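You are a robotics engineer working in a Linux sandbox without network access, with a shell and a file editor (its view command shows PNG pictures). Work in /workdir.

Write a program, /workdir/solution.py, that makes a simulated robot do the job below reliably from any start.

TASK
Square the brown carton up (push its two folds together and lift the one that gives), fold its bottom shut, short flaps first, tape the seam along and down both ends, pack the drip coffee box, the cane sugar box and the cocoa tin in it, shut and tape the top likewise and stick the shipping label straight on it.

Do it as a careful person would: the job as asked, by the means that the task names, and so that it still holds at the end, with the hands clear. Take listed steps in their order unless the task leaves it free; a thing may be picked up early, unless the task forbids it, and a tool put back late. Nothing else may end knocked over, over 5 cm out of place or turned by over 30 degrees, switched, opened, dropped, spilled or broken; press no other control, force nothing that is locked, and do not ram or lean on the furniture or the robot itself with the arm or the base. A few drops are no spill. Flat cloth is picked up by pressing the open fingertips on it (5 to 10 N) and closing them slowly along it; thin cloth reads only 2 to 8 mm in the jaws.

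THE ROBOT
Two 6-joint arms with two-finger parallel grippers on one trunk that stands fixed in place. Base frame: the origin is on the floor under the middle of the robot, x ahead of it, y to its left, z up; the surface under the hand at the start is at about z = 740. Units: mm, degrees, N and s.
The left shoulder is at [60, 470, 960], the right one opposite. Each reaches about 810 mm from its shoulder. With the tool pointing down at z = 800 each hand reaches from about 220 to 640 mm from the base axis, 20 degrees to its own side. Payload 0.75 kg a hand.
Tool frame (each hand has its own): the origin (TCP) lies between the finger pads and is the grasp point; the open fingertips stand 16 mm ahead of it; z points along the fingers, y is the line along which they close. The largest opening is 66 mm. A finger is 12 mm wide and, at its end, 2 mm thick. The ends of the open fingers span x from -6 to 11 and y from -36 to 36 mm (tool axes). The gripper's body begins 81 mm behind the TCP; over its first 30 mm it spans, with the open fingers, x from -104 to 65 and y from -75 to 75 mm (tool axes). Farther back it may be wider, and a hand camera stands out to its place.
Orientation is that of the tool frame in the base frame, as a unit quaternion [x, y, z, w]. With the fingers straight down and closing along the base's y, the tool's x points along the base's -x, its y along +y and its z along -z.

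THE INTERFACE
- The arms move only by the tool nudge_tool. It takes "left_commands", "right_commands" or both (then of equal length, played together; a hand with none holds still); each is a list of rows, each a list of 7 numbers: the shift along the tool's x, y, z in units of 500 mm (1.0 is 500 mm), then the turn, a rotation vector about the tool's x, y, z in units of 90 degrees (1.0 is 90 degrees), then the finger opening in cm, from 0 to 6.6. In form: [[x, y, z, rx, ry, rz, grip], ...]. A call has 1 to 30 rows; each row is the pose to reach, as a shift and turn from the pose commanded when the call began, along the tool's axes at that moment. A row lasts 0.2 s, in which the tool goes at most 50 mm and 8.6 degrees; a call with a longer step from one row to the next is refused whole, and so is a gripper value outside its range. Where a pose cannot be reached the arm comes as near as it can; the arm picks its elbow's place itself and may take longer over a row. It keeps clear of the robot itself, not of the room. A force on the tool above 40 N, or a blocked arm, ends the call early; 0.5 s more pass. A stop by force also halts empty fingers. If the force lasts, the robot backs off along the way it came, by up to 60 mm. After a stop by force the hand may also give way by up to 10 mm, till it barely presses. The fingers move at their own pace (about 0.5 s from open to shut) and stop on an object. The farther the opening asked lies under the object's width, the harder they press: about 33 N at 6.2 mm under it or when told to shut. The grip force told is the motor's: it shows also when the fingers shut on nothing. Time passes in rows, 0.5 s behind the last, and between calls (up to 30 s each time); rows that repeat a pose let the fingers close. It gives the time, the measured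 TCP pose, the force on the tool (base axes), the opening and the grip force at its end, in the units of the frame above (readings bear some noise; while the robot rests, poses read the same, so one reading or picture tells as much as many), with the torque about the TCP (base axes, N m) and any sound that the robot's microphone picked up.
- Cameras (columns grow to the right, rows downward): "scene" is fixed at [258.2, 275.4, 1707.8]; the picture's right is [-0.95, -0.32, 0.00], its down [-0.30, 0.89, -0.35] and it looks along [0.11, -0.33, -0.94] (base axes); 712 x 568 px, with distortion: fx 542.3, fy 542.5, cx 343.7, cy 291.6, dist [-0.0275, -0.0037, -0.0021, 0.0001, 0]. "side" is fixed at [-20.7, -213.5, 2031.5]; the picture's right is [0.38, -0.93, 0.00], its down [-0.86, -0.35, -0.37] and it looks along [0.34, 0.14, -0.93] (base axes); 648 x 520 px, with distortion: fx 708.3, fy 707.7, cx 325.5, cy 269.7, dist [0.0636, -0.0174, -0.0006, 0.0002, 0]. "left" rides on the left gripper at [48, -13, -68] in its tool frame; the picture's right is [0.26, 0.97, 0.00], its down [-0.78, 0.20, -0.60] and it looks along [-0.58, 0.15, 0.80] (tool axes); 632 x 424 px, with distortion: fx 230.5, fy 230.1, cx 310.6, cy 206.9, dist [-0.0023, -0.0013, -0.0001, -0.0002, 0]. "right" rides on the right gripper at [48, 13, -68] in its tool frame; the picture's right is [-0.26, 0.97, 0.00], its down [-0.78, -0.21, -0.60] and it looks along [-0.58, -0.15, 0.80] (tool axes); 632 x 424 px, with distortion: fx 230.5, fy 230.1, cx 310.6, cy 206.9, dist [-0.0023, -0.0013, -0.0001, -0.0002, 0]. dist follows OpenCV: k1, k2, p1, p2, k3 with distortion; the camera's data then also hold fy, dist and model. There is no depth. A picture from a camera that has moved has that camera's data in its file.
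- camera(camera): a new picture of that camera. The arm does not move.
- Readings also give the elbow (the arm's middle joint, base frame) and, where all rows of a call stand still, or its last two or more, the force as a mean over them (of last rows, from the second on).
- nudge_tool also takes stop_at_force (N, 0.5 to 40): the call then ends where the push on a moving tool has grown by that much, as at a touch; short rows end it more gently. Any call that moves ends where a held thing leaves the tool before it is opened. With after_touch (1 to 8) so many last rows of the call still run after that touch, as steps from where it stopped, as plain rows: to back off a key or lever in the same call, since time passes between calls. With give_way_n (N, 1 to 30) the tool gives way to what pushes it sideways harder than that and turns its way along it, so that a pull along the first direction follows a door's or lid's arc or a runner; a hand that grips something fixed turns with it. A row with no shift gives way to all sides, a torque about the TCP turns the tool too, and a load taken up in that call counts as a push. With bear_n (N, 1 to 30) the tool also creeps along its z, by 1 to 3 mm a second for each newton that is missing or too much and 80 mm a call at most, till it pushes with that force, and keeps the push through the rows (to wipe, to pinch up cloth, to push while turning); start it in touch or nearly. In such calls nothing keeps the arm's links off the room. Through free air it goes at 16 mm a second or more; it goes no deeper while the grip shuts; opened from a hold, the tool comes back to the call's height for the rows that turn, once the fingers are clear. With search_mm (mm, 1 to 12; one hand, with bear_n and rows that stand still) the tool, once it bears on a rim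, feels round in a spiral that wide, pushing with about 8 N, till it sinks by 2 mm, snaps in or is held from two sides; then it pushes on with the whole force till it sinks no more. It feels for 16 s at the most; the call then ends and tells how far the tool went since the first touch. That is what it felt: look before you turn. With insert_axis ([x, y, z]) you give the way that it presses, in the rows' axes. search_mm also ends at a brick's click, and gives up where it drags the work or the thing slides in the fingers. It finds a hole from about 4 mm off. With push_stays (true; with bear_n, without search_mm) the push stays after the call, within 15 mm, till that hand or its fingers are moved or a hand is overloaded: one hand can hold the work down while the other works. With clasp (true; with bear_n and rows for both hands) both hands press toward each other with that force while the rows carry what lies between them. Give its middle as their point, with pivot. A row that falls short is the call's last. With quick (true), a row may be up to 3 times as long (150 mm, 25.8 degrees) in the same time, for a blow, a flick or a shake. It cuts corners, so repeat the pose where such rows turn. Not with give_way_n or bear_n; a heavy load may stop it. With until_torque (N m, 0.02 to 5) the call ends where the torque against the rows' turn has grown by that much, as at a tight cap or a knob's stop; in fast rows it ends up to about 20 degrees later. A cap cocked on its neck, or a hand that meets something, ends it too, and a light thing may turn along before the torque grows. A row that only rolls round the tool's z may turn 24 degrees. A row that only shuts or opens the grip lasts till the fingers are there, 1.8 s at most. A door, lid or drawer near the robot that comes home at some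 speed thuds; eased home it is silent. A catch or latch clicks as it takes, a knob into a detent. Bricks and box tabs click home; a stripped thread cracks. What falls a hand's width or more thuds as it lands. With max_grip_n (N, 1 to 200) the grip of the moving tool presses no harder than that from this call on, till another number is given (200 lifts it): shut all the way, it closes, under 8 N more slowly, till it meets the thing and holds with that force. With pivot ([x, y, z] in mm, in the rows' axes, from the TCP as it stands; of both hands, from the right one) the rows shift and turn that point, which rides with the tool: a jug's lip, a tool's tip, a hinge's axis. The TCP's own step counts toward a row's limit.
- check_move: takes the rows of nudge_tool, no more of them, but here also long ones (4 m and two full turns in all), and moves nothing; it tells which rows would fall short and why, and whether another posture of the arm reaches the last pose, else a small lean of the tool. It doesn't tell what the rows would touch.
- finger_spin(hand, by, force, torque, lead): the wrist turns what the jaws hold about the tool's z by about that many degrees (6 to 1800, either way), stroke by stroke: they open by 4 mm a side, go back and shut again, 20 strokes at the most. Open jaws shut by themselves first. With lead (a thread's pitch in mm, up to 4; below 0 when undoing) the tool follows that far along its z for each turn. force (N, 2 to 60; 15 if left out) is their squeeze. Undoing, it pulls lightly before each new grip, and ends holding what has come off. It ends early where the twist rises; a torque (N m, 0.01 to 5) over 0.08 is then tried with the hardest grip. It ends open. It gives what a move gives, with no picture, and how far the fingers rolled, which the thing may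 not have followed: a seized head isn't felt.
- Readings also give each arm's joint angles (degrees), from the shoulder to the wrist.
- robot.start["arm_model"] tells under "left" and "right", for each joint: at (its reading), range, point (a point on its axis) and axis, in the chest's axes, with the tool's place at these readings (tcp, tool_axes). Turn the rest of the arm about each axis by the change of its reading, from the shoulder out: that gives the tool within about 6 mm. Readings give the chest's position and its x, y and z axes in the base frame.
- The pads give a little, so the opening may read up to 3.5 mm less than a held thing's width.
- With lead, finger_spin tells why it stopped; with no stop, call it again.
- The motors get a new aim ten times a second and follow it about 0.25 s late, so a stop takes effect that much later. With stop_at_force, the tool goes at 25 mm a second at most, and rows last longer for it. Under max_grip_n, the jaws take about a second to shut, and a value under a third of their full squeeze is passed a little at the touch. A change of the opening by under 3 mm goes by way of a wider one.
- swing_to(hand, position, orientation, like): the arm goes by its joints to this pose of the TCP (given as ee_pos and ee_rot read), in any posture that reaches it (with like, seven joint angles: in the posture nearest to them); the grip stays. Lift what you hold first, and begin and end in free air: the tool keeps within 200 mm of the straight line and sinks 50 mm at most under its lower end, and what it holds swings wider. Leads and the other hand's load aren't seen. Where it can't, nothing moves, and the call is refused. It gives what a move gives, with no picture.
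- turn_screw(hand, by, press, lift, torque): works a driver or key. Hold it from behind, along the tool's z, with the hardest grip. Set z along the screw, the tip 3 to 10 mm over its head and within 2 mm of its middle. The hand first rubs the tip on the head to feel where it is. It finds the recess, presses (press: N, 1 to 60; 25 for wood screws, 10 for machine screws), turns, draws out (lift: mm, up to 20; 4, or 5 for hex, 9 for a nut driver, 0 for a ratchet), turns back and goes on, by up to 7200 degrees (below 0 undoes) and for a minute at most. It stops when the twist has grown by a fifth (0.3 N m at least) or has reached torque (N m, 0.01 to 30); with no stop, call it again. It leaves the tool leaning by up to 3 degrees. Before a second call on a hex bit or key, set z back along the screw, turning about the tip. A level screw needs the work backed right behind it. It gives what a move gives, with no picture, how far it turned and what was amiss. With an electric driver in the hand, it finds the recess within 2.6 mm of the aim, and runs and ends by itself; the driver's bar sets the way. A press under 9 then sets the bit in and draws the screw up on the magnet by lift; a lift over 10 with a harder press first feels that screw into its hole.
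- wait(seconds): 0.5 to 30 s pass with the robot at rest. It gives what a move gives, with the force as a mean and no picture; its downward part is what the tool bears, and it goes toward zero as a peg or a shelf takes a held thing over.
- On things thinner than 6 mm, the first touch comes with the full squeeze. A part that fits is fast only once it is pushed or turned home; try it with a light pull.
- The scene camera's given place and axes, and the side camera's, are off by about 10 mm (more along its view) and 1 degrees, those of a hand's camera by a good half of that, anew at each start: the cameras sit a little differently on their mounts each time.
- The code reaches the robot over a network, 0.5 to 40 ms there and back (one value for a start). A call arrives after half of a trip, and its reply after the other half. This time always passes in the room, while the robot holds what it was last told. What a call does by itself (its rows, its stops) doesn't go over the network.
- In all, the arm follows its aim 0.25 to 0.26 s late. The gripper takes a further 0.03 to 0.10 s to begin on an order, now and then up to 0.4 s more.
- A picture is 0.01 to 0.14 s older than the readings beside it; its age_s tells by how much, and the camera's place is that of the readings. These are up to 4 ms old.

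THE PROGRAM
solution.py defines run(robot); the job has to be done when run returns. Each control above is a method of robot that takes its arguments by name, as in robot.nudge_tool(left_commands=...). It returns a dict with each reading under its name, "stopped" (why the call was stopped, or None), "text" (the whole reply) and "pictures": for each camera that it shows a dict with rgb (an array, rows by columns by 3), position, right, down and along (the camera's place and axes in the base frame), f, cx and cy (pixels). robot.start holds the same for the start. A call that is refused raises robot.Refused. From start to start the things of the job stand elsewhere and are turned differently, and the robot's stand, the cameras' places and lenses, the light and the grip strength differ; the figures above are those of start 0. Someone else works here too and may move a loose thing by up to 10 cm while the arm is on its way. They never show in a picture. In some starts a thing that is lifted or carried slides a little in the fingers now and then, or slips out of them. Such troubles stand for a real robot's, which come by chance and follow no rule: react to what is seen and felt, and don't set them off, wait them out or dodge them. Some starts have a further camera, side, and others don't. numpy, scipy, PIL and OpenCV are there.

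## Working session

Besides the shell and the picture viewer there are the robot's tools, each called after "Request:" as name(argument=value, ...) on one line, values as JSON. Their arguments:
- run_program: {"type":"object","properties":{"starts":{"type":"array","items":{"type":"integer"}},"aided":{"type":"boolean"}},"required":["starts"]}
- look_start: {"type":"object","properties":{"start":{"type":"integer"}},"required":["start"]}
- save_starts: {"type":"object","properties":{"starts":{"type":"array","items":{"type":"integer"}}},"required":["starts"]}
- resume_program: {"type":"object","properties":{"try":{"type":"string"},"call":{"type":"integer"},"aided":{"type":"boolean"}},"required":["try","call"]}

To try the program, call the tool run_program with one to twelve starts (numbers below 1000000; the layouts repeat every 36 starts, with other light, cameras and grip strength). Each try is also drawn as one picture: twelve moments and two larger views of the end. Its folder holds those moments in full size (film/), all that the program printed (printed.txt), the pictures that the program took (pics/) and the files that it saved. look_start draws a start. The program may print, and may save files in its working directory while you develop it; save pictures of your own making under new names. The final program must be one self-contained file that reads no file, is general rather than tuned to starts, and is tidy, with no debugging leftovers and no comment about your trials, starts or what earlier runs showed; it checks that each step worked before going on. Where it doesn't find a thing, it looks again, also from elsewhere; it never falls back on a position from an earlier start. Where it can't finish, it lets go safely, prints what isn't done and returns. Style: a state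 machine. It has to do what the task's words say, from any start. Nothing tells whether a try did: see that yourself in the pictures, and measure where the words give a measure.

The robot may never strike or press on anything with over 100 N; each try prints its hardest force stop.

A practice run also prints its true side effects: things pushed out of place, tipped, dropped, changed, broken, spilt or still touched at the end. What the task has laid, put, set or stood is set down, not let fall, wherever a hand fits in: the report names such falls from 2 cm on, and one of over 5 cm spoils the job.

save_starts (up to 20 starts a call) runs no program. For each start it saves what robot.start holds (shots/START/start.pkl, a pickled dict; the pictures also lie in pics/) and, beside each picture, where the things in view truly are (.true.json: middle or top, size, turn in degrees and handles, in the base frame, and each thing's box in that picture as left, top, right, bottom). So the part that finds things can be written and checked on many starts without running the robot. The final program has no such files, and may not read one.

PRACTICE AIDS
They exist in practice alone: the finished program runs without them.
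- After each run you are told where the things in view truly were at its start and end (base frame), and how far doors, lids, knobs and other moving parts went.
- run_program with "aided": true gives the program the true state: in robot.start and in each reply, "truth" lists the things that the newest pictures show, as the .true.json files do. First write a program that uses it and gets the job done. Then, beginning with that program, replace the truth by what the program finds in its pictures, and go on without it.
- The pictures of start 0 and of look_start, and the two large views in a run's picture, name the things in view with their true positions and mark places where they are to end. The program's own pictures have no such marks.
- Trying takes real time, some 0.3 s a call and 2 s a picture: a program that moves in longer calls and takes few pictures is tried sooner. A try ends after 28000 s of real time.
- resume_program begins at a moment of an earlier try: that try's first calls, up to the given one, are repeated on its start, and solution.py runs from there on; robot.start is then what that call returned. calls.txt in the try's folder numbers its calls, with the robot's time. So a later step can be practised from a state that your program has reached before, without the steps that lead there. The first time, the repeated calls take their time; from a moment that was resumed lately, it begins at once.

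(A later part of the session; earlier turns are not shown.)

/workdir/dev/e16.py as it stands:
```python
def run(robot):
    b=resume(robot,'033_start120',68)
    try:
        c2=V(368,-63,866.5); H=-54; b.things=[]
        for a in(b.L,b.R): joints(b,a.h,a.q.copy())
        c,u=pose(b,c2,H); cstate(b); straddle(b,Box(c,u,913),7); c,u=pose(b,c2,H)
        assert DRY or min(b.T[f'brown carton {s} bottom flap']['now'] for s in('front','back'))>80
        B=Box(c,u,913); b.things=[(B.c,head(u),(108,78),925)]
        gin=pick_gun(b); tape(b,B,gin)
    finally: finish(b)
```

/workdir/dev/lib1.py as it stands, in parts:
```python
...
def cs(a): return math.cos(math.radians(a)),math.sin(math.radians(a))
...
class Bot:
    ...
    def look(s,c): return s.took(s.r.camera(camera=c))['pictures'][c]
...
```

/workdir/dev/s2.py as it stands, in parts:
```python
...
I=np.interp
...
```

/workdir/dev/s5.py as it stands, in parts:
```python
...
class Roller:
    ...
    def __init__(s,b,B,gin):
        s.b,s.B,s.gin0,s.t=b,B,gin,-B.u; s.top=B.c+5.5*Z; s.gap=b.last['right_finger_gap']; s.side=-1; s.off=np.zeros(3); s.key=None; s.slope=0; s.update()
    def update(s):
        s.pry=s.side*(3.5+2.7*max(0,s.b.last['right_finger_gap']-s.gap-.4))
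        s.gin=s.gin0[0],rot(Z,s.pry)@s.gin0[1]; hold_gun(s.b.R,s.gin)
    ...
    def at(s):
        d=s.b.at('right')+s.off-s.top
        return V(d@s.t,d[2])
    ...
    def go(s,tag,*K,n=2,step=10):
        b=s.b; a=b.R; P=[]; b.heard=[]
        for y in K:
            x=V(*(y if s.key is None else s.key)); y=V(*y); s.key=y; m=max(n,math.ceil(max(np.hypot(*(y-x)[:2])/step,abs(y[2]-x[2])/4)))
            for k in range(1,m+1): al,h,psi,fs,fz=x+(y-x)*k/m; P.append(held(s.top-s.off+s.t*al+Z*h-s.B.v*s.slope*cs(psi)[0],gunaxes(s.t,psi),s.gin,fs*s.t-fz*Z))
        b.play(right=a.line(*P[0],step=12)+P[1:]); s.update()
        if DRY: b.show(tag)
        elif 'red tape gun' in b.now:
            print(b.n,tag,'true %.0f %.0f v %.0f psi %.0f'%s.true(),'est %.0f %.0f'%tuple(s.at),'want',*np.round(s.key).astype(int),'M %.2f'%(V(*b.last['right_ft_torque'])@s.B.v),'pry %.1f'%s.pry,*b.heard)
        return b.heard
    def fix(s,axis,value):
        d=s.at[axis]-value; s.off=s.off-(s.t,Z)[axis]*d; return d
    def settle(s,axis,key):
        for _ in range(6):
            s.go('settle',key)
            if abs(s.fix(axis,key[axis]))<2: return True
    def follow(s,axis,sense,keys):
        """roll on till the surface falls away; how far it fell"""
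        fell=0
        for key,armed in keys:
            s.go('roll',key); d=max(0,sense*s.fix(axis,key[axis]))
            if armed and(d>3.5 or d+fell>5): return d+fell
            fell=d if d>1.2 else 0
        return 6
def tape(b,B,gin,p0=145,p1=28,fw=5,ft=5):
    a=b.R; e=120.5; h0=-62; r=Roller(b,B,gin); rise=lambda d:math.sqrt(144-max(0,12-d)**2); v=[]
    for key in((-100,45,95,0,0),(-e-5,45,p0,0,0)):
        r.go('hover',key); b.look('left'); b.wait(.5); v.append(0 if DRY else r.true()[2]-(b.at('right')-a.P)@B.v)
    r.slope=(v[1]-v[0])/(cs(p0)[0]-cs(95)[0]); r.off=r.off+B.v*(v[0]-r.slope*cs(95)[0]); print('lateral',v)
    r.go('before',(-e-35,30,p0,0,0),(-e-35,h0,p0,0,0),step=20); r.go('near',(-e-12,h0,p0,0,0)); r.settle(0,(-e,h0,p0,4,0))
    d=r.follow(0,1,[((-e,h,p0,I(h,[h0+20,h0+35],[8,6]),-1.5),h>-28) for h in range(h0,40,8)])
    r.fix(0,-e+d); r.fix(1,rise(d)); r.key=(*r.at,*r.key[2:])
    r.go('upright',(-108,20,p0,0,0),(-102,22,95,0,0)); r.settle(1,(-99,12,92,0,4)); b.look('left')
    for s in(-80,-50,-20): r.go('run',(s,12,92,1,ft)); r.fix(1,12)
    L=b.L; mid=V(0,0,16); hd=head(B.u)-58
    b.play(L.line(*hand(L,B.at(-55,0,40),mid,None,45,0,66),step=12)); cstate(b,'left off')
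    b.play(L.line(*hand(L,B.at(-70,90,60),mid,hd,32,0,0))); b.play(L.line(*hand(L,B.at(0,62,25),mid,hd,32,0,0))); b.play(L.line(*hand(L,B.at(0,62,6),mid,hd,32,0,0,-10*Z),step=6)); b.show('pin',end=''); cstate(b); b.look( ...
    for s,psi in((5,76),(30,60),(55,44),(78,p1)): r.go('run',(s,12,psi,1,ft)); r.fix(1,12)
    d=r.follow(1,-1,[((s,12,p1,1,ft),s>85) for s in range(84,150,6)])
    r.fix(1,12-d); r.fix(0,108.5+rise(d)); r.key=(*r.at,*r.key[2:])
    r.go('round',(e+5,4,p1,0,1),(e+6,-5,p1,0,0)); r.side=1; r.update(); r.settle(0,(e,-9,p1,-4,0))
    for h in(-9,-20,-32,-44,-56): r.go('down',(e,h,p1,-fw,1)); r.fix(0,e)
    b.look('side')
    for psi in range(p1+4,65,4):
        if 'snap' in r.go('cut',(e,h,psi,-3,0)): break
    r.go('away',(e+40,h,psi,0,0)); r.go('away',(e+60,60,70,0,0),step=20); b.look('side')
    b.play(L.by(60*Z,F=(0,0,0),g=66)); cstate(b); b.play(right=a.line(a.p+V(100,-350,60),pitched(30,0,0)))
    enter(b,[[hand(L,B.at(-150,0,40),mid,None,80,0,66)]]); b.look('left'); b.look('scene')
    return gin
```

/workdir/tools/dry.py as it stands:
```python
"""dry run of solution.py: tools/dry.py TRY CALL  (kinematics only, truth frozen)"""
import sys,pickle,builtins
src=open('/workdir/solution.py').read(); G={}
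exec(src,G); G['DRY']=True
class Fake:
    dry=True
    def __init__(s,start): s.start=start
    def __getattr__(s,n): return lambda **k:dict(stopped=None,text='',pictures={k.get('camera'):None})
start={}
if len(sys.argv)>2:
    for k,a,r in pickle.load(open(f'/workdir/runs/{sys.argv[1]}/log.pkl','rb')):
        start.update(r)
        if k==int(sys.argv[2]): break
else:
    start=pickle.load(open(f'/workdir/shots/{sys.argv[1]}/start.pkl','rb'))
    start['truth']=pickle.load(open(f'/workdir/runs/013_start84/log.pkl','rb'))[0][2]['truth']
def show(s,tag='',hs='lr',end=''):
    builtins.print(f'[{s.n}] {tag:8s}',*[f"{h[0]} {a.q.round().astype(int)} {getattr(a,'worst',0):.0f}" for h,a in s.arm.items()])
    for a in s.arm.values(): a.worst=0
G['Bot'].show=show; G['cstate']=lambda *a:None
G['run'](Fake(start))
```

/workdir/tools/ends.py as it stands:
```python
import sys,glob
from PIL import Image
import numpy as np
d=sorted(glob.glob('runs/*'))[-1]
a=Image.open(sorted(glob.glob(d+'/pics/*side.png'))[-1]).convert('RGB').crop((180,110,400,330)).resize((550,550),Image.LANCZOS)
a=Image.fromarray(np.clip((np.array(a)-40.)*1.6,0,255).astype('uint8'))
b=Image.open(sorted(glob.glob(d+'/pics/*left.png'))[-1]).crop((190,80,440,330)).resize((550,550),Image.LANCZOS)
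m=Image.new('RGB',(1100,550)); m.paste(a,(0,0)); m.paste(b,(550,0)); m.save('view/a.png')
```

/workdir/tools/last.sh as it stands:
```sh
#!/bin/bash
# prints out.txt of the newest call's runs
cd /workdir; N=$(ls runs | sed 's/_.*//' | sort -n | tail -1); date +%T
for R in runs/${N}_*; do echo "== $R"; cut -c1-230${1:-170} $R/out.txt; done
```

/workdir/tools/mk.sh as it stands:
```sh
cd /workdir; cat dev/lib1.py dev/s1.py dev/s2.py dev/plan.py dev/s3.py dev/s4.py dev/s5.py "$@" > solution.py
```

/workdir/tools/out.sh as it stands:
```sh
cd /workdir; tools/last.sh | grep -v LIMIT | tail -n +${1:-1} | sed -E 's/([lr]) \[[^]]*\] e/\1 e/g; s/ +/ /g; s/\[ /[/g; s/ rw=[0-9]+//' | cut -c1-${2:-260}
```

Request:
resume_program(try="033_start120", call=68, aided=true)

```text
start 120: the program ran to its end; ended at 240 s after 94 calls; force stops 0; side effects: mo gun is still touched; picture: runs/040_start120/film.png
truly, at the start (base frame, mm): brown carton middle [433.0, -47.0, 742.0], turned -90.0 degrees; drip coffee box middle [317.0, 152.0, 761.0], turned -160.0 degrees; brown carton inside top [388.0, -47.0, 818.0], turned -90.0 degrees; cane sugar box middle [403.0, 263.0, 755.0], turned -139.0 degrees; cocoa tin middle [599.0, 94.0, 760.0], turned 92.0 degrees; shipping label middle [531.0, 258.0, 815.0], turned -90.0 degrees; brown carton front bottom flap middle [344.0, -47.0, 742.0], turned to 0.0 degrees (shut 90.0, open 0.0); brown carton left bottom flap middle [348.0, -17.0, 748.0], turned to 0.0 degrees (shut 90.0, open 0.0); brown carton back bottom flap middle [344.0, -197.0, 751.0], turned to 0.0 degrees (shut 90.0, open 0.0); brown carton left wall middle [433.0, -17.0, 748.0], turned to 2.0 degrees (shut 90.0, open 0.0); brown carton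 back wall middle [433.0, -197.0, 751.0], turned to 178.0 degrees (shut 90.0, open 0.0); brown carton left top flap middle [518.0, -17.0, 748.0], turned to 0.0 degrees (shut 90.0, open 0.0); brown carton front top flap middle [522.0, -47.0, 742.0], turned to 0.0 degrees (shut 90.0, open 0.0); brown carton back top flap middle [522.0, -197.0, 751.0], turned to 0.0 degrees (shut 90.0, open 0.0); label feeder middle [564.0, 258.0, 777.0], turned -90.0 degrees
truly, at the end (base frame, mm): brown carton middle [300.0, -102.0, 866.0], turned -56.0 degrees; drip coffee box middle [317.0, 152.0, 761.0], turned -160.0 degrees; brown carton inside top [364.0, -59.0, 911.0], turned -56.0 degrees; cane sugar box middle [403.0, 263.0, 755.0], turned -139.0 degrees; cocoa tin middle [599.0, 94.0, 760.0], turned 92.0 degrees; shipping label middle [531.0, 258.0, 815.0], turned -90.0 degrees; red tape gun middle [355.0, -232.0, 1174.0], turned 80.0 degrees; brown carton left bottom flap middle [325.0, -3.0, 913.0], turned to 89.7 degrees (shut 90.0, open 0.0); brown carton left wall middle [304.0, 29.0, 866.0], turned to 89.6 degrees (shut 90.0, open 0.0); brown carton front bottom flap middle [332.0, -81.0, 917.0], turned to 90.0 degrees (shut 90.0, open 0.0); brown carton back bottom flap middle [396.0, -38.0, 917.0], turned to 90.0 degrees (shut 90.0, open 0.0); brown carton left top flap middle [304.0, 29.0, 782.0], turned to -0.0 degrees (shut 90.0, open 0.0); brown carton back wall middle [428.0, -16.0, 866.0], turned to 90.4 degrees (shut 90.0, open 0.0); brown carton right bottom flap middle [403.0, -116.0, 913.0], turned to 89.7 degrees (shut 90.0, open 0.0); brown carton front top flap middle [301.0, -102.0, 778.0], turned to 0.9 degrees (shut 90.0, open 0.0); brown carton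 back top flap middle [427.0, -17.0, 778.0], turned to 1.2 degrees (shut 90.0, open 0.0)
truly, parts that move: brown carton front bottom flap turns from 90 (shut) to 0 (open) degrees: 0 at the start, 0 to 90.3 on the way, 90 at the end; brown carton left bottom flap turns from 90 (shut) to 0 (open) degrees: 0 at the start, 0 to 90 on the way, 89.7 at the end; brown carton back bottom flap turns from 90 (shut) to 0 (open) degrees: 0 at the start, 0 to 90.3 on the way, 90 at the end; brown carton left wall turns from 90 (shut) to 0 (open) degrees: 2 at the start, 2 to 89.6 on the way, 89.6 at the end; brown carton back wall turns from 90 (shut) to 0 (open) degrees: 178 at the start, 90.4 to 178 on the way, 90.4 at the end; brown carton left top flap turns from 90 (shut) to 0 (open) degrees: 0 at the start, 0 to 0 on the way, -0 at the end; brown carton front top flap turns from 90 (shut) to 0 (open) degrees: 0 at the start, 0 to 1.7 on the way, 0.9 at the end; brown carton back top flap turns from 90 (shut) to 0 (open) degrees: 0 at the start, -0.7 to 1.2 on the way, 1.2 at the end
```

```bash
cd /workdir; tools/out.sh 14 130; python3 tools/ends.py
```

```text
 gun roller [508.3 -430.3 858.6] tcp in gun [-203.9 23.6 -3.4] turn [-0.1 2.2 5.2] 21.9 []
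96 hover true -100 45 v -7 psi 99 est -100 47 want -100 45 95 0 0 M 0.06 pry -3.5
99 hover true -135 50 v -0 psi 148 est -127 44 want -126 45 145 0 0 M -0.34 pry -3.5
lateral [np.float64(-7.712561379333257), np.float64(-0.7264240748993962)]
102 before true -167 -57 v -0 psi 149 est -158 -63 want -156 -62 145 0 0 M -0.20 pry -3.5
103 near true -142 -59 v -3 psi 148 est -133 -63 want -132 -62 145 0 0 M -0.22 pry -3.5
104 settle true -121 -61 v -4 psi 148 est -112 -65 want -120 -62 145 4 0 M -0.29 pry -3.5
105 settle true -120 -60 v -3 psi 148 est -120 -62 want -120 -62 145 4 0 M -0.55 pry -3.5
106 roll true -121 -61 v -6 psi 147 est -117 -58 want -120 -62 145 8 -2 M -0.88 pry -3.5
107 roll true -122 -63 v -5 psi 144 est -119 -55 want -120 -54 145 8 -2 M -0.89 pry -4.6
108 roll true -121 -62 v -6 psi 142 est -120 -52 want -120 -46 145 8 -2 M -0.97 pry -7.6
109 roll true -121 -61 v -6 psi 141 est -119 -45 want -120 -38 145 7 -2 M -1.06 pry -10.0
110 roll true -121 -53 v -5 psi 141 est -120 -34 want -120 -30 145 6 -2 M -1.10 pry -11.1 rip
111 roll true -120 -39 v -4 psi 142 est -121 -23 want -120 -22 145 6 -2 M -1.11 pry -11.3
112 roll true -121 -30 v -3 psi 142 est -121 -12 want -120 -14 145 6 -2 M -1.02 pry -11.3 rip
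113 roll true -121 -23 v -2 psi 142 est -120 -5 want -120 -6 145 6 -2 M -1.17 pry -11.3
114 roll true -121 -13 v -5 psi 142 est -122 0 want -120 2 145 6 -2 M -1.00 pry -12.7 rip
115 roll true -113 6 v -3 psi 145 est -114 19 want -120 10 145 6 -2 M -0.33 pry -12.7 rip
116 upright true -58 32 v 19 psi 107 est -71 31 want -102 22 95 0 0 M 0.02 pry -3.5
117 settle true -85 13 v 19 psi 96 est -101 14 want -99 12 92 0 4 M 0.31 pry -3.5
119 run true -61 13 v 20 psi 96 est -77 12 want -80 12 92 1 5 M 0.27 pry -3.5
120 run true -30 13 v 16 psi 97 est -48 12 want -50 12 92 1 5 M 0.22 pry -3.5
121 run true -0 13 v 18 psi 96 est -18 12 want -20 12 92 1 5 M 0.27 pry -3.5 snap
 <left off> [300 -102 866] -56.0 90 bbf=90 btf=1 fbf=90 lbf=90 lw=90 rbf=90
[125] pin l e[-1.4 -6.5 10.3] F[4 -3 21] r e[-3.1 3.4 -0.4] F[-1 -3 0] <> [300 -102 866] -56.0 90 bbf=90 btf=1 fbf=90 lbf=90 lw=90
127 run true 25 12 v 23 psi 81 est 6 15 want 5 12 76 1 5 M 0.01 pry -3.5
128 run true 48 12 v 25 psi 65 est 31 14 want 30 12 60 1 5 M -0.25 pry -3.5
129 run true 66 13 v 26 psi 48 est 56 12 want 55 12 44 1 5 M -0.43 pry -3.5
130 run true 84 12 v 28 psi 31 est 78 11 want 78 12 28 1 5 M -0.51 pry -3.5
131 roll true 90 12 v 28 psi 31 est 84 11 want 84 12 28 1 5 M -0.48 pry -3.5
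132 roll true 98 12 v 28 psi 31 est 90 12 want 90 12 28 1 5 M -0.61 pry -3.5
133 roll true 104 12 v 29 psi 31 est 97 12 want 96 12 28 1 5 M -0.58 pry -3.5
134 roll true 119 6 v 24 psi 32 est 111 6 want 102 12 28 1 5 M 0.05 pry -3.5
135 round true 127 -8 v 27 psi 32 est 126 -5 want 126 -5 28 0 0 M 0.34 pry -3.5
136 settle true 125 -17 v 21 psi 34 est 129 -20 want 120 -9 28 -4 0 M 0.85 pry 7.3
137 settle true 124 -11 v 22 psi 32 est 116 -9 want 120 -9 28 -4 0 M 0.94 pry 7.6
138 settle true 125 -15 v 17 psi 33 est 121 -14 want 120 -9 28 -4 0 M 0.87 pry 8.9
139 down true 124 -12 v 18 psi 33 est 121 -11 want 120 -9 28 -5 1 M 1.00 pry 10.0
140 down true 123 -24 v 19 psi 32 est 120 -23 want 120 -20 28 -5 1 M 1.04 pry 10.5
141 down true 125 -38 v 18 psi 33 est 121 -36 want 120 -32 28 -5 1 M 1.07 pry 11.1
142 down true 125 -50 v 18 psi 33 est 122 -50 want 120 -44 28 -5 1 M 1.09 pry 12.1
143 down true 125 -60 v 17 psi 31 est 121 -59 want 120 -56 28 -5 1 M 1.10 pry 12.1
145 cut true 123 -57 v 16 psi 34 est 121 -58 want 120 -56 32 -3 0 M 0.67 pry 12.4
146 cut true 124 -56 v 16 psi 38 est 120 -56 want 120 -56 36 -3 0 M 0.65 pry 12.4
147 cut true 125 -57 v 16 psi 43 est 119 -55 want 120 -56 40 -3 0 M 0.70 pry 12.4
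148 cut true 125 -58 v 15 psi 47 est 119 -57 want 120 -56 44 -3 0 M 0.81 pry 12.4
149 cut true 125 -58 v 15 psi 50 est 119 -56 want 120 -56 48 -3 0 M 0.77 pry 12.4
150 cut true 128 -56 v 14 psi 54 est 120 -55 want 120 -56 52 -3 0 M 0.80 pry 12.4
151 cut true 128 -54 v 11 psi 58 est 122 -53 want 120 -56 56 -3 0 M 0.64 pry 12.4
152 cut true 131 -51 v 10 psi 62 est 123 -49 want 120 -56 60 -3 0 M 0.66 pry 12.4
153 cut true 134 -48 v 10 psi 67 est 125 -47 want 120 -56 64 -3 0 M 0.66 pry 12.4
154 away true 169 -53 v 10 psi 66 est 161 -52 want 160 -56 64 0 0 M 0.25 pry 12.4
155 away true 192 63 v 17 psi 72 est 181 63 want 180 60 70 0 0 M 0.24 pry 11.6
 <> [300 -102 866] -56.0 90 bbf=90 btf=1 fbf=90 lbf=90 lw=90 rbf=90
calls 162 t 240.2
```

View /workdir/view/a.png

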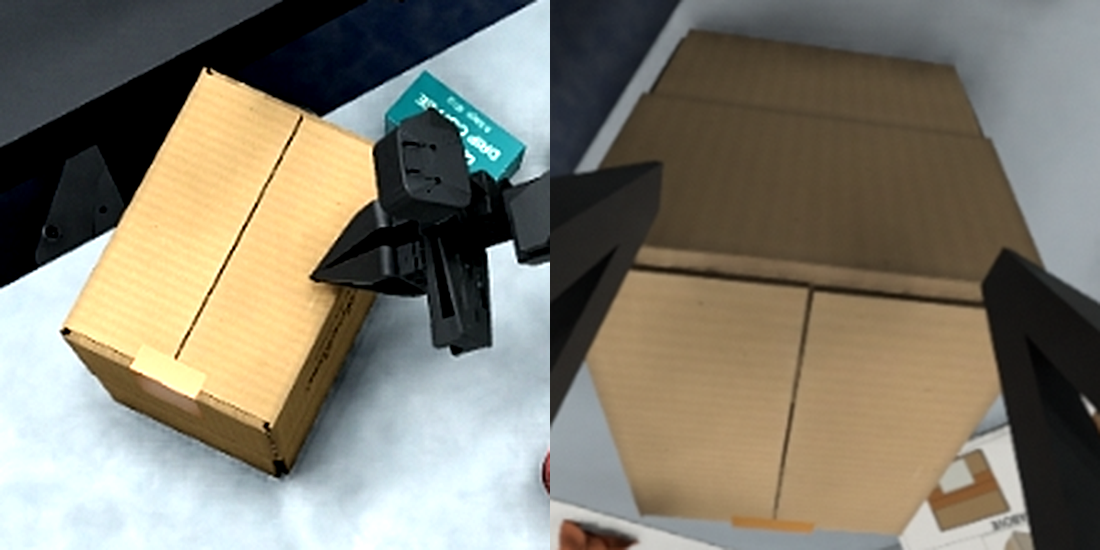

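```bash
cd /workdir; python3 - <<'E'
s=open('dev/s5.py').read()
s=s.replace("s.pry=s.side*(3.5+2.7*max(0,s.b.last['right_finger_gap']-s.gap-.4))","x=max(0,s.b.last['right_finger_gap']-s.gap-.1); s.pry=s.side*(3*x+min(2.5,5*max(0,x-.15)))")
s=s.replace("s.slope=0; s.update()","s.slope=0; s.trim=0; s.update()").replace("-s.B.v*s.slope*cs(psi)[0]","-s.B.v*(s.slope*cs(psi)[0]+s.trim)")
s=s.replace("P[1:]); s.update()","P[1:]); s.update(); s.trim=np.clip(.4*s.trim+.6*(b.at('right')-a.P)@s.B.v,-10,10)")
s=s.replace("-(b.at('right')-a.P)@B.v)","-(b.at('right')-r.top)@B.v)")
s=s.replace("r.settle(0,(-e,h0,p0,4,0))","r.settle(0,(-e,h0,p0,2.5,0))").replace("I(h,[h0+20,h0+35],[8,6]),-1.5)","I(h,[h0,-10],[2,4]),-.7)")
s=s.replace("r.go('upright',(-108,20,p0,0,0),(-102,22,95,0,0)); r.settle(1,(-99,12,92,0,4)); b.look('left')","r.go('upright',(-110,17,p0,0,0),(-108,17,122,0,0)); r.settle(1,(-102,12,120,0,2.5)); r.go('upright',(-102,12,105,0,3)); r.fix(1,12); r.go('upright',(-102,12,90,0,ft)); r.fix(1,12); b.look('left')")
s=s.replace("fw=5,ft=5","fw=3,ft=4").replace("(s,12,92,1,ft)","(s,12,88,.5,ft)").replace("r.settle(0,(e,-9,p1,-4,0))","r.settle(0,(e,-9,p1,-3,0))").replace("(e,h,p1,-fw,1)","(e,h,p1,-I(h,[-56,-9],[1.5,3.5]),.5)").replace("(e,h,psi,-3,0)","(e,h,psi,-1.5,0)")
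s=s.replace("r.go('cut'","r.go('cut'").replace("(e+6,-5,p1,0,0)","(e+5,-4,p1,0,0)")
open('dev/s5.py','w').write(s)
E
tools/mk.sh dev/e16.py; python3 tools/dry.py 033_start120 68 2>&1| grep -i -E 'limit|room|clear|error|Trace' | head
```

```text
(no output)
```

Request:
resume_program(try="033_start120", call=68, aided=true)

```text
start 120: the program ran to its end; ended at 255 s after 105 calls; force stops 0; side effects: mo gun is still touched; picture: runs/041_start120/film.png
truly, at the start (base frame, mm): brown carton middle [433.0, -47.0, 742.0], turned -90.0 degrees; drip coffee box middle [317.0, 152.0, 761.0], turned -160.0 degrees; brown carton inside top [388.0, -47.0, 818.0], turned -90.0 degrees; cane sugar box middle [403.0, 263.0, 755.0], turned -139.0 degrees; cocoa tin middle [599.0, 94.0, 760.0], turned 92.0 degrees; shipping label middle [531.0, 258.0, 815.0], turned -90.0 degrees; brown carton front bottom flap middle [344.0, -47.0, 742.0], turned to 0.0 degrees (shut 90.0, open 0.0); brown carton left bottom flap middle [348.0, -17.0, 748.0], turned to 0.0 degrees (shut 90.0, open 0.0); brown carton back bottom flap middle [344.0, -197.0, 751.0], turned to 0.0 degrees (shut 90.0, open 0.0); brown carton left wall middle [433.0, -17.0, 748.0], turned to 2.0 degrees (shut 90.0, open 0.0); brown carton back wall middle [433.0, -197.0, 751.0], turned to 178.0 degrees (shut 90.0, open 0.0); brown carton left top flap middle [518.0, -17.0, 748.0], turned to 0.0 degrees (shut 90.0, open 0.0); brown carton front top flap middle [522.0, -47.0, 742.0], turned to 0.0 degrees (shut 90.0, open 0.0); brown carton back top flap middle [522.0, -197.0, 751.0], turned to 0.0 degrees (shut 90.0, open 0.0); label feeder middle [564.0, 258.0, 777.0],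 turned -90.0 degrees
truly, at the end (base frame, mm): brown carton middle [265.0, 85.0, 866.0], turned -31.0 degrees; drip coffee box middle [316.0, 265.0, 761.0], turned 149.0 degrees; brown carton inside top [305.0, 150.0, 911.0], turned -31.0 degrees; cane sugar box middle [421.0, 288.0, 755.0], turned -147.0 degrees; cocoa tin middle [599.0, 94.0, 760.0], turned 92.0 degrees; shipping label middle [531.0, 258.0, 815.0], turned -90.0 degrees; brown carton front bottom flap middle [285.0, 117.0, 917.0], turned to 89.7 degrees (shut 90.0, open 0.0); brown carton right bottom flap middle [361.0, 115.0, 913.0], turned to 89.7 degrees (shut 90.0, open 0.0); red tape gun middle [382.0, -278.0, 1151.0], turned 50.0 degrees; brown carton back bottom flap middle [320.0, 187.0, 918.0], turned to 88.8 degrees (shut 90.0, open 0.0); brown carton left bottom flap middle [245.0, 189.0, 913.0], turned to 89.7 degrees (shut 90.0, open 0.0); brown carton right wall middle [394.0, 97.0, 866.0], turned to 92.3 degrees (shut 90.0, open 0.0); brown carton left wall middle [211.0, 207.0, 866.0], turned to 92.3 degrees (shut 90.0, open 0.0); brown carton front top flap middle [265.0, 84.0, 778.0], turned to -1.4 degrees (shut 90.0, open 0.0); brown carton back wall middle [340.0, 219.0, 866.0], turned to 87.7 degrees (shut 90.0, open 0.0); brown carton right top flap middle [394.0, 97.0, 782.0], turned to 0.0 degrees (shut 90.0, open 0.0)
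truly, parts that move: brown carton front bottom flap turns from 90 (shut) to 0 (open) degrees: 0 at the start, 0 to 90.3 on the way, 89.7 at the end; brown carton left bottom flap turns from 90 (shut) to 0 (open) degrees: 0 at the start, 0 to 90 on the way, 89.7 at the end; brown carton back bottom flap turns from 90 (shut) to 0 (open) degrees: 0 at the start, 0 to 89.3 on the way, 88.8 at the end; brown carton left wall turns from 90 (shut) to 0 (open) degrees: 2 at the start, 2 to 92.4 on the way, 92.3 at the end; brown carton back wall turns from 90 (shut) to 0 (open) degrees: 178 at the start, 87.6 to 178 on the way, 87.7 at the end; brown carton left top flap turns from 90 (shut) to 0 (open) degrees: 0 at the start, 0 to 1.2 on the way, 1.2 at the end; brown carton front top flap turns from 90 (shut) to 0 (open) degrees: 0 at the start, -1.7 to 1.7 on the way, -1.4 at the end; brown carton back top flap turns from 90 (shut) to 0 (open) degrees: 0 at the start, -0.7 to 1.8 on the way, 1.8 at the end
```

```bash
cd /workdir; tools/out.sh 15 100 | cut -c1-100; python3 tools/ends.py
```

```text
96 hover true -109 42 v -8 psi 96 est -99 48 want -100 45 95 0 0 M 0.01 pry 0.0
99 hover true -139 39 v -3 psi 145 est -126 43 want -126 45 145 0 0 M -0.27 pry 0.0
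lateral [np.float64(-8.823677677183754), np.float64(-0.6769450149240641)]
102 before true -173 -69 v -2 psi 145 est -159 -63 want -156 -62 145 0 0 M -0.18 pry 0.0
103 near true -147 -69 v 1 psi 145 est -133 -62 want -132 -62 145 0 0 M -0.20 pry 0.0
104 settle true -126 -72 v -1 psi 145 est -111 -64 want -120 -62 145 2 0 M -0.19 pry 0.0
105 settle true -122 -71 v -2 psi 145 est -117 -64 want -120 -62 145 2 0 M -0.31 pry 0.0
106 settle true -122 -71 v 1 psi 144 est -120 -63 want -120 -62 145 2 0 M -0.36 pry 0.0
107 roll true -122 -69 v 1 psi 145 est -120 -62 want -120 -62 145 2 -1 M -0.44 pry 0.0
108 roll true -122 -61 v -0 psi 145 est -120 -53 want -120 -54 145 2 -1 M -0.61 pry 0.0
109 roll true -122 -55 v -2 psi 145 est -120 -47 want -120 -46 145 3 -1 M -0.66 pry 0.0
110 roll true -123 -48 v 0 psi 144 est -121 -39 want -120 -38 145 3 -1 M -0.64 pry 0.0
111 roll true -122 -41 v -3 psi 144 est -120 -31 want -120 -30 145 3 -1 M -0.63 pry 0.0 rip
112 roll true -122 -33 v -4 psi 144 est -120 -24 want -120 -22 145 4 -1 M -0.65 pry -0.3
113 roll true -122 -23 v -3 psi 144 est -120 -14 want -120 -14 145 4 -1 M -0.68 pry -0.3
114 roll true -122 -16 v -6 psi 144 est -121 -7 want -120 -6 145 4 -1 M -0.71 pry -0.9 rip
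115 roll true -122 -10 v -5 psi 143 est -119 3 want -120 2 145 4 -1 M -0.79 pry -0.3
116 roll true -121 -3 v -3 psi 142 est -120 11 want -120 10 145 4 -1 M -0.51 pry -0.9
117 roll true -109 13 v -7 psi 144 est -109 25 want -120 18 145 4 -1 M -0.14 pry -0.9 rip
118 upright true -109 20 v -1 psi 121 est -107 17 want -108 17 122 0 0 M -0.06 pry -0.9
119 settle true -110 13 v -7 psi 118 est -108 8 want -102 12 120 0 2 M 0.03 pry -0.9
120 settle true -111 10 v -3 psi 118 est -110 11 want -102 12 120 0 2 M -0.13 pry -0.9
121 upright true -115 6 v -5 psi 103 est -111 7 want -102 12 105 0 3 M -0.26 pry -0.3
122 upright true -115 6 v -3 psi 88 est -118 9 want -102 12 90 0 4 M -0.19 pry -1.6
124 run true -116 5 v 1 psi 82 est -119 13 want -80 12 88 0 4 M -0.77 pry -6.1
125 run true -114 6 v 0 psi 75 est -114 14 want -50 12 88 0 4 M -1.16 pry -15.7
126 run true -112 7 v -1 psi 72 est -145 22 want -20 12 88 0 4 M -2.42 pry -35.5
 <left off> [260 5 866] -36.0 90 bbf=89 fbf=90 lbf=90 lw=91 rbf=90
[130] pin l e[-6.5 -1. -12.8] F[-1 0 12] r e[7.8 -11. -12.2] F[2 -1 -5] <> [261 5 866] -36.0 90 bbf=
132 run true 47 7 v 41 psi 91 est 41 16 want 5 12 76 1 4 M -0.71 pry -19.6
133 run true 49 -4 v 48 psi 68 est 51 -3 want 30 12 60 1 4 M -0.36 pry -10.3
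134 run true 53 -19 v 59 psi 49 est 58 -5 want 55 12 44 1 4 M -0.28 pry -5.2
135 run true 57 -18 v 70 psi 29 est 65 7 want 78 12 28 1 4 M -0.59 pry -4.0
136 roll true 57 -17 v 69 psi 27 est 66 12 want 84 12 28 1 4 M -0.62 pry -4.0
137 roll true 57 -15 v 70 psi 26 est 66 13 want 90 12 28 1 4 M -0.63 pry -4.9
138 roll true 56 -16 v 68 psi 26 est 65 14 want 96 12 28 1 4 M -0.71 pry -7.0
139 roll true 57 -15 v 68 psi 25 est 68 9 want 102 12 28 1 4 M -0.80 pry -7.6
140 roll true 57 -16 v 69 psi 25 est 69 12 want 108 12 28 1 4 M -0.87 pry -8.8
141 roll true 57 -15 v 69 psi 25 est 71 10 want 114 12 28 1 4 M -1.04 pry -8.8
142 roll true 57 -12 v 71 psi 23 est 69 17 want 120 12 28 1 4 M -0.97 pry -11.5
143 roll true 61 -10 v 73 psi 24 est 73 15 want 126 12 28 1 4 M -0.98 pry -13.9
144 roll true 61 -8 v 75 psi 23 est 75 13 want 132 12 28 1 4 M -1.19 pry -16.0
145 roll true 60 -6 v 77 psi 23 est 75 14 want 138 12 28 1 4 M -1.24 pry -18.7
146 roll true 64 -6 v 77 psi 23 est 75 18 want 144 12 28 1 4 M -1.46 pry -22.0
147 round true 64 -11 v 79 psi 31 est 117 -3 want 126 -4 28 0 0 M -0.51 pry -17.2
148 settle true 48 -2 v 59 psi 23 est 99 23 want 120 -9 28 -3 0 M 1.03 pry 5.8
149 settle true 47 -18 v 59 psi 29 est 119 6 want 120 -9 28 -3 0 M 0.16 pry 4.0 snap
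150 down true 46 -18 v 59 psi 29 est 116 12 want 120 -9 28 -4 0 M 0.17 pry 0.0
151 down true 45 -21 v 62 psi 28 est 127 -3 want 120 -20 28 -3 0 M -0.10 pry 0.0
152 down true 45 -23 v 60 psi 26 est 124 -10 want 120 -32 28 -3 0 M -0.56 pry 0.0
153 down true 45 -23 v 62 psi 24 est 124 -15 want 120 -44 28 -2 0 M -0.87 pry 0.0
154 down true 40 -24 v 61 psi 22 est 121 -23 want 120 -56 28 -2 0 M -1.01 pry 0.0
156 cut true 40 -25 v 60 psi 26 est 121 -23 want 120 -56 32 -2 0 M -1.06 pry 0.0
157 cut true 40 -31 v 54 psi 31 est 121 -26 want 120 -56 36 -2 0 M -0.72 pry 0.0
158 cut true 37 -38 v 52 psi 35 est 118 -30 want 120 -56 40 -2 0 M -0.47 pry 0.0
159 cut true 32 -49 v 50 psi 39 est 113 -38 want 120 -56 44 -2 0 M -0.25 pry 0.0
160 cut true 31 -57 v 48 psi 44 est 111 -44 want 120 -56 48 -2 0 M -0.16 pry 0.0
161 cut true 31 -62 v 46 psi 48 est 111 -46 want 120 -56 52 -2 0 M -0.03 pry 0.0
162 cut true 35 -65 v 44 psi 52 est 113 -46 want 120 -56 56 -2 0 M 0.09 pry 0.0
163 cut true 33 -70 v 42 psi 56 est 111 -50 want 120 -56 60 -2 0 M 0.07 pry 0.0
164 cut true 35 -76 v 41 psi 60 est 110 -53 want 120 -56 64 -2 0 M 0.16 pry 0.0
165 away true 57 -67 v 52 psi 59 est 133 -46 want 160 -56 64 0 0 M -0.60 pry 0.0
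166 away true 124 37 v 34 psi 69 est 188 63 want 180 60 70 0 0 M 0.25 pry 0.0
 <> [265 85 866] -31.0 90 bbf=89 fbf=90 ftf=-1 lbf=90 lw=92 rbf=90
calls 173 t 255.0
```

View /workdir/view/a.png

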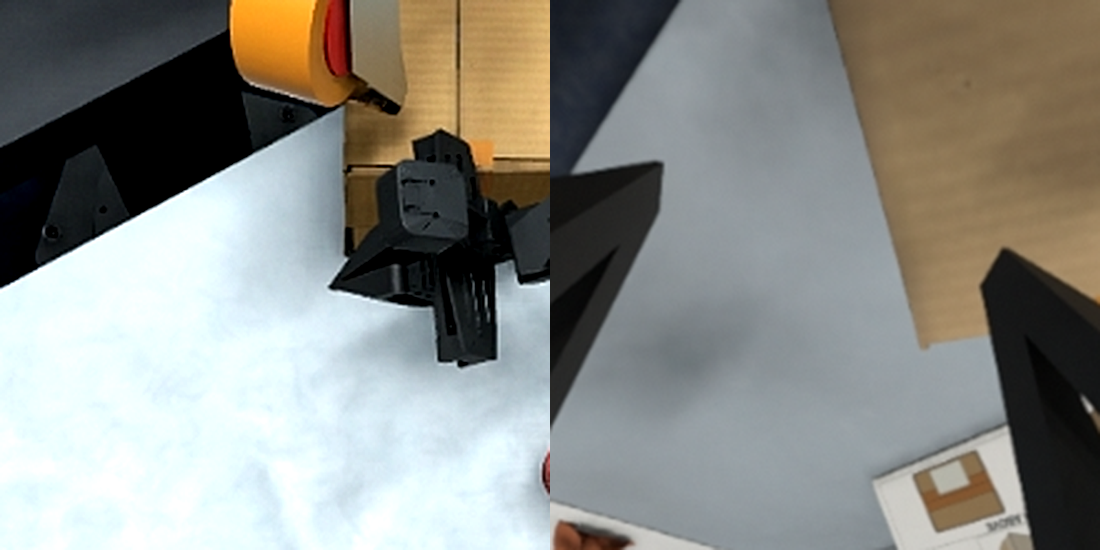

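```bash
cd /workdir; python3 - <<'E'
s=open('dev/s5.py').read()
s=s.replace("r.go('upright',(-110,17,p0,0,0),(-108,17,122,0,0)); r.settle(1,(-102,12,120,0,2.5)); r.go('upright',(-102,12,105,0,3)); r.fix(1,12); r.go('upright',(-102,12,90,0,ft)); r.fix(1,12); b.look('left')",
"r.go('upright',(-110,19,p0,0,0),(-106,19,122,0,0),(-97,19,100,0,0)); r.settle(1,(-95,12,98,.5,2.5)); b.look('left')")
s=s.replace("for s in(-80,-50,-20): r.go('run',(s,12,88,.5,ft)); r.fix(1,12)","for s in(-83,-65,-42,-20): r.run(s,90,ft)")
s=s.replace("r.go('run',(s,12,psi,1,ft)); r.fix(1,12)","r.run(s,psi,ft)")
s=s.replace("    def follow(","""    def run(s,along,psi,f):
        for _ in range(3):
            s.go('run',(along,12,psi,.5,f))
            if s.at[0]>along-8: return s.fix(1,12)
            s.key=(*s.at,psi,0,f); s.go('climb',(s.at[0],24,psi,0,0),(s.at[0]+16,24,psi,0,0),(s.at[0]+16,12,psi,0,f))
        raise RuntimeError('stuck')
    def follow(""")
s=s.replace("I(h,[h0,-10],[2,4]),-.7)","3,-.7)").replace("h0=-62","h0=-56").replace("fw=3,ft=4","fw=3,ft=3.5")
open('dev/s5.py','w').write(s)
E
tools/mk.sh dev/e16.py; python3 tools/dry.py 033_start120 68 2>&1| grep -i -E 'limit|room|clear|error|Trace' | head
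```

```text
(no output)
```

Request:
resume_program(try="033_start120", call=68, aided=true)

```text
start 120: the program ran to its end; ended at 240 s after 95 calls; force stops 0; side effects: mo gun is still touched; picture: runs/042_start120/film.png
truly, at the start (base frame, mm): brown carton middle [433.0, -47.0, 742.0], turned -90.0 degrees; drip coffee box middle [317.0, 152.0, 761.0], turned -160.0 degrees; brown carton inside top [388.0, -47.0, 818.0], turned -90.0 degrees; cane sugar box middle [403.0, 263.0, 755.0], turned -139.0 degrees; cocoa tin middle [599.0, 94.0, 760.0], turned 92.0 degrees; shipping label middle [531.0, 258.0, 815.0], turned -90.0 degrees; brown carton front bottom flap middle [344.0, -47.0, 742.0], turned to 0.0 degrees (shut 90.0, open 0.0); brown carton left bottom flap middle [348.0, -17.0, 748.0], turned to 0.0 degrees (shut 90.0, open 0.0); brown carton back bottom flap middle [344.0, -197.0, 751.0], turned to 0.0 degrees (shut 90.0, open 0.0); brown carton left wall middle [433.0, -17.0, 748.0], turned to 2.0 degrees (shut 90.0, open 0.0); brown carton back wall middle [433.0, -197.0, 751.0], turned to 178.0 degrees (shut 90.0, open 0.0); brown carton left top flap middle [518.0, -17.0, 748.0], turned to 0.0 degrees (shut 90.0, open 0.0); brown carton front top flap middle [522.0, -47.0, 742.0], turned to 0.0 degrees (shut 90.0, open 0.0); brown carton back top flap middle [522.0, -197.0, 751.0], turned to 0.0 degrees (shut 90.0, open 0.0); label feeder middle [564.0, 258.0, 777.0], turned -90.0 degrees
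truly, at the end (base frame, mm): brown carton middle [299.0, -102.0, 866.0], turned -56.0 degrees; drip coffee box middle [317.0, 152.0, 761.0], turned -160.0 degrees; brown carton inside top [363.0, -59.0, 911.0], turned -56.0 degrees; cane sugar box middle [403.0, 263.0, 755.0], turned -139.0 degrees; cocoa tin middle [599.0, 94.0, 760.0], turned 92.0 degrees; shipping label middle [531.0, 258.0, 815.0], turned -90.0 degrees; red tape gun middle [362.0, -230.0, 1172.0], turned 89.0 degrees; brown carton left bottom flap middle [325.0, -3.0, 913.0], turned to 89.7 degrees (shut 90.0, open 0.0); brown carton left wall middle [304.0, 29.0, 866.0], turned to 89.4 degrees (shut 90.0, open 0.0); brown carton front bottom flap middle [331.0, -80.0, 917.0], turned to 89.9 degrees (shut 90.0, open 0.0); brown carton back bottom flap middle [396.0, -39.0, 917.0], turned to 89.5 degrees (shut 90.0, open 0.0); brown carton left top flap middle [304.0, 29.0, 782.0], turned to -0.0 degrees (shut 90.0, open 0.0); brown carton back wall middle [428.0, -17.0, 866.0], turned to 90.6 degrees (shut 90.0, open 0.0); brown carton right bottom flap middle [402.0, -116.0, 913.0], turned to 89.7 degrees (shut 90.0, open 0.0); brown carton front top flap middle [300.0, -101.0, 778.0], turned to 1.1 degrees (shut 90.0, open 0.0); brown carton back top flap middle [427.0, -18.0, 778.0], turned to 1.0 degrees (shut 90.0, open 0.0)
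truly, parts that move: brown carton front bottom flap turns from 90 (shut) to 0 (open) degrees: 0 at the start, 0 to 90.3 on the way, 89.9 at the end; brown carton left bottom flap turns from 90 (shut) to 0 (open) degrees: 0 at the start, 0 to 90 on the way, 89.7 at the end; brown carton back bottom flap turns from 90 (shut) to 0 (open) degrees: 0 at the start, 0 to 89.5 on the way, 89.5 at the end; brown carton left wall turns from 90 (shut) to 0 (open) degrees: 2 at the start, 2 to 89.4 on the way, 89.4 at the end; brown carton back wall turns from 90 (shut) to 0 (open) degrees: 178 at the start, 90.6 to 178 on the way, 90.6 at the end; brown carton left top flap turns from 90 (shut) to 0 (open) degrees: 0 at the start, 0 to 0 on the way, -0 at the end; brown carton front top flap turns from 90 (shut) to 0 (open) degrees: 0 at the start, 0 to 1.8 on the way, 1.1 at the end; brown carton back top flap turns from 90 (shut) to 0 (open) degrees: 0 at the start, -0.7 to 1.3 on the way, 1 at the end
```

```bash
cd /workdir; tools/out.sh 20 100 | cut -c1-100; python3 tools/ends.py
```

```text
104 settle true -126 -66 v -3 psi 145 est -111 -59 want -120 -56 145 2 0 M -0.21 pry 0.0
105 settle true -122 -64 v -2 psi 145 est -117 -57 want -120 -56 145 2 0 M -0.35 pry 0.0
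106 settle true -123 -64 v 0 psi 145 est -120 -57 want -120 -56 145 2 0 M -0.39 pry 0.0
107 roll true -122 -63 v -1 psi 145 est -120 -56 want -120 -56 145 3 -1 M -0.42 pry 0.0
108 roll true -122 -56 v -2 psi 145 est -120 -48 want -120 -48 145 3 -1 M -0.68 pry 0.0
109 roll true -122 -49 v -1 psi 144 est -120 -40 want -120 -40 145 3 -1 M -0.63 pry 0.0
110 roll true -123 -41 v 1 psi 144 est -121 -31 want -120 -32 145 3 -1 M -0.63 pry 0.0
111 roll true -123 -33 v -3 psi 144 est -120 -24 want -120 -24 145 3 -1 M -0.68 pry 0.0 rip
112 roll true -122 -25 v -2 psi 144 est -121 -16 want -120 -16 145 3 -1 M -0.62 pry 0.0
113 roll true -122 -17 v -4 psi 144 est -120 -9 want -120 -8 145 3 -1 M -0.68 pry -0.3
114 roll true -122 -10 v -3 psi 144 est -121 -0 want -120 0 145 3 -1 M -0.58 pry -0.3
115 roll true -120 3 v -6 psi 144 est -118 11 want -120 8 145 3 -1 M -0.20 pry -0.9 rip
116 roll true -110 13 v -6 psi 145 est -111 20 want -120 16 145 3 -1 M -0.22 pry -0.9
117 upright true -93 22 v 0 psi 101 est -94 21 want -97 19 100 0 0 M 0.02 pry 0.0
118 settle true -95 13 v 4 psi 98 est -95 12 want -95 12 98 0 2 M 0.17 pry 0.0
120 run true -77 13 v 7 psi 91 est -80 11 want -83 12 90 0 4 M 0.12 pry 0.0
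121 run true -62 13 v 6 psi 91 est -65 12 want -65 12 90 0 4 M 0.15 pry 0.0
122 run true -38 14 v 6 psi 91 est -41 12 want -42 12 90 0 4 M 0.16 pry 0.0
123 run true -14 14 v 7 psi 91 est -20 12 want -20 12 90 0 4 M 0.16 pry 0.0 snap rip
 <left off> [299 -101 866] -56.0 90 bbf=89 btf=1 fbf=90 lbf=90 lw=89 rbf=90
[127] pin l e[0.5 -3.4 10.7] F[2 -1 20] r e[-1. 2.9 -0.1] F[-1 -3 -3] <> [299 -101 866] -56.0 90 bbf
129 run true 9 13 v 9 psi 76 est 6 11 want 5 12 76 0 4 M 0.10 pry 0.0
130 run true 34 12 v 19 psi 61 est 29 11 want 30 12 60 0 4 M 0.00 pry 0.0
131 run true 59 14 v 21 psi 44 est 56 11 want 55 12 44 0 4 M -0.23 pry 0.0
132 run true 83 13 v 24 psi 29 est 79 11 want 78 12 28 0 4 M -0.26 pry 0.0
133 roll true 91 12 v 26 psi 29 est 86 12 want 84 12 28 1 4 M -0.27 pry 0.0 snap
134 roll true 96 12 v 25 psi 29 est 91 12 want 90 12 28 1 4 M -0.26 pry 0.0
135 roll true 100 13 v 27 psi 28 est 97 12 want 96 12 28 1 4 M -0.32 pry 0.0
136 roll true 115 6 v 22 psi 29 est 111 4 want 102 12 28 1 4 M 0.21 pry 0.0
137 round true 124 -5 v 30 psi 29 est 127 -4 want 126 -4 28 0 0 M 0.40 pry 0.0
138 settle true 124 -11 v 27 psi 30 est 127 -12 want 120 -9 28 -3 0 M 0.66 pry 1.7
139 settle true 123 -7 v 28 psi 29 est 120 -7 want 120 -9 28 -3 0 M 0.64 pry 2.5
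140 down true 122 -12 v 22 psi 29 est 112 -2 want 120 -9 28 -4 0 M 0.69 pry 0.3
141 down true 123 -32 v 19 psi 32 est 125 -28 want 120 -20 28 -3 0 M 0.74 pry 2.5
142 down true 123 -39 v 17 psi 31 est 123 -38 want 120 -32 28 -3 0 M 0.63 pry 4.0
143 down true 123 -44 v 18 psi 29 est 121 -43 want 120 -44 28 -2 0 M 0.48 pry 4.0
144 down true 124 -60 v 20 psi 30 est 121 -58 want 120 -56 28 -2 0 M 0.45 pry 4.0
146 cut true 122 -56 v 20 psi 33 est 120 -55 want 120 -56 32 -2 0 M 0.50 pry 4.0
147 cut true 123 -57 v 16 psi 37 est 121 -56 want 120 -56 36 -2 0 M 0.49 pry 4.0
148 cut true 122 -58 v 13 psi 41 est 121 -56 want 120 -56 40 -2 0 M 0.57 pry 4.0
149 cut true 123 -58 v 16 psi 45 est 121 -56 want 120 -56 44 -2 0 M 0.45 pry 4.0
150 cut true 122 -59 v 12 psi 49 est 121 -57 want 120 -56 48 -2 0 M 0.53 pry 4.0
151 cut true 125 -59 v 16 psi 53 est 123 -56 want 120 -56 52 -2 0 M 0.59 pry 4.0
152 cut true 126 -56 v 13 psi 57 est 125 -53 want 120 -56 56 -2 0 M 0.55 pry 4.0
153 cut true 129 -53 v 9 psi 61 est 127 -50 want 120 -56 60 -2 0 M 0.56 pry 4.0
154 cut true 132 -51 v 9 psi 65 est 130 -48 want 120 -56 64 -2 0 M 0.58 pry 4.0
155 away true 164 -55 v 10 psi 65 est 161 -53 want 160 -56 64 0 0 M 0.25 pry 4.0
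156 away true 190 62 v 13 psi 71 est 185 64 want 180 60 70 0 0 M 0.21 pry 4.0
 <> [299 -102 866] -56.0 90 bbf=90 btf=1 fbf=90 lbf=90 lw=89 rbf=90
calls 163 t 240.4
```

View /workdir/view/a.png

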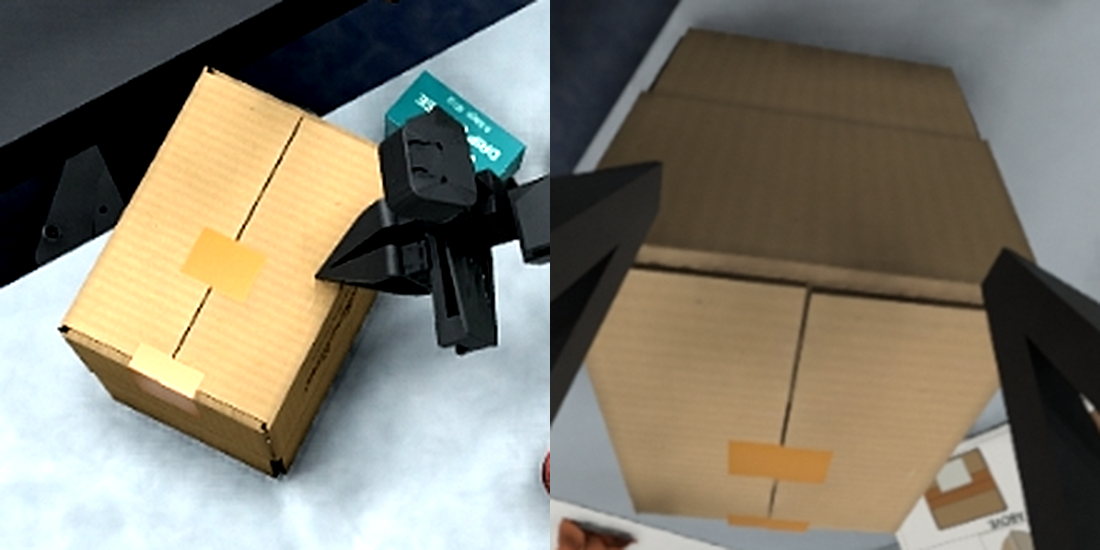

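```bash
cd /workdir; python3 - <<'E'
s=open('dev/s5.py').read()
s=s.replace("r.slope=(v[1]-v[0])/(cs(p0)[0]-cs(95)[0]); r.off=r.off+B.v*(v[0]-r.slope*cs(95)[0])","r.off=r.off+B.v*(v[0]+2)")
s=s.replace("((-100,45,95,0,0),(-e-5,45,p0,0,0))","((-e-5,45,p0,0,0),)")
s=s.replace("3,-.7)","4,-.7)").replace("fw=3,ft=3.5","fw=4,ft=5").replace("r.settle(1,(-95,12,98,.5,2.5))","r.settle(1,(-97,12,98,.5,4.5))").replace("-I(h,[-56,-9],[1.5,3.5])","-fw")
s=s.replace(".4*s.trim+.6*(b.at('right')-a.P)@s.B.v",".7*s.trim+.3*(b.at('right')-a.P)@s.B.v")
open('dev/s5.py','w').write(s)
E
tools/mk.sh dev/e16.py; python3 tools/dry.py 033_start120 68 2>&1| grep -i -E 'limit|room|clear|error|Trace' | head
```

```text
(no output)
```

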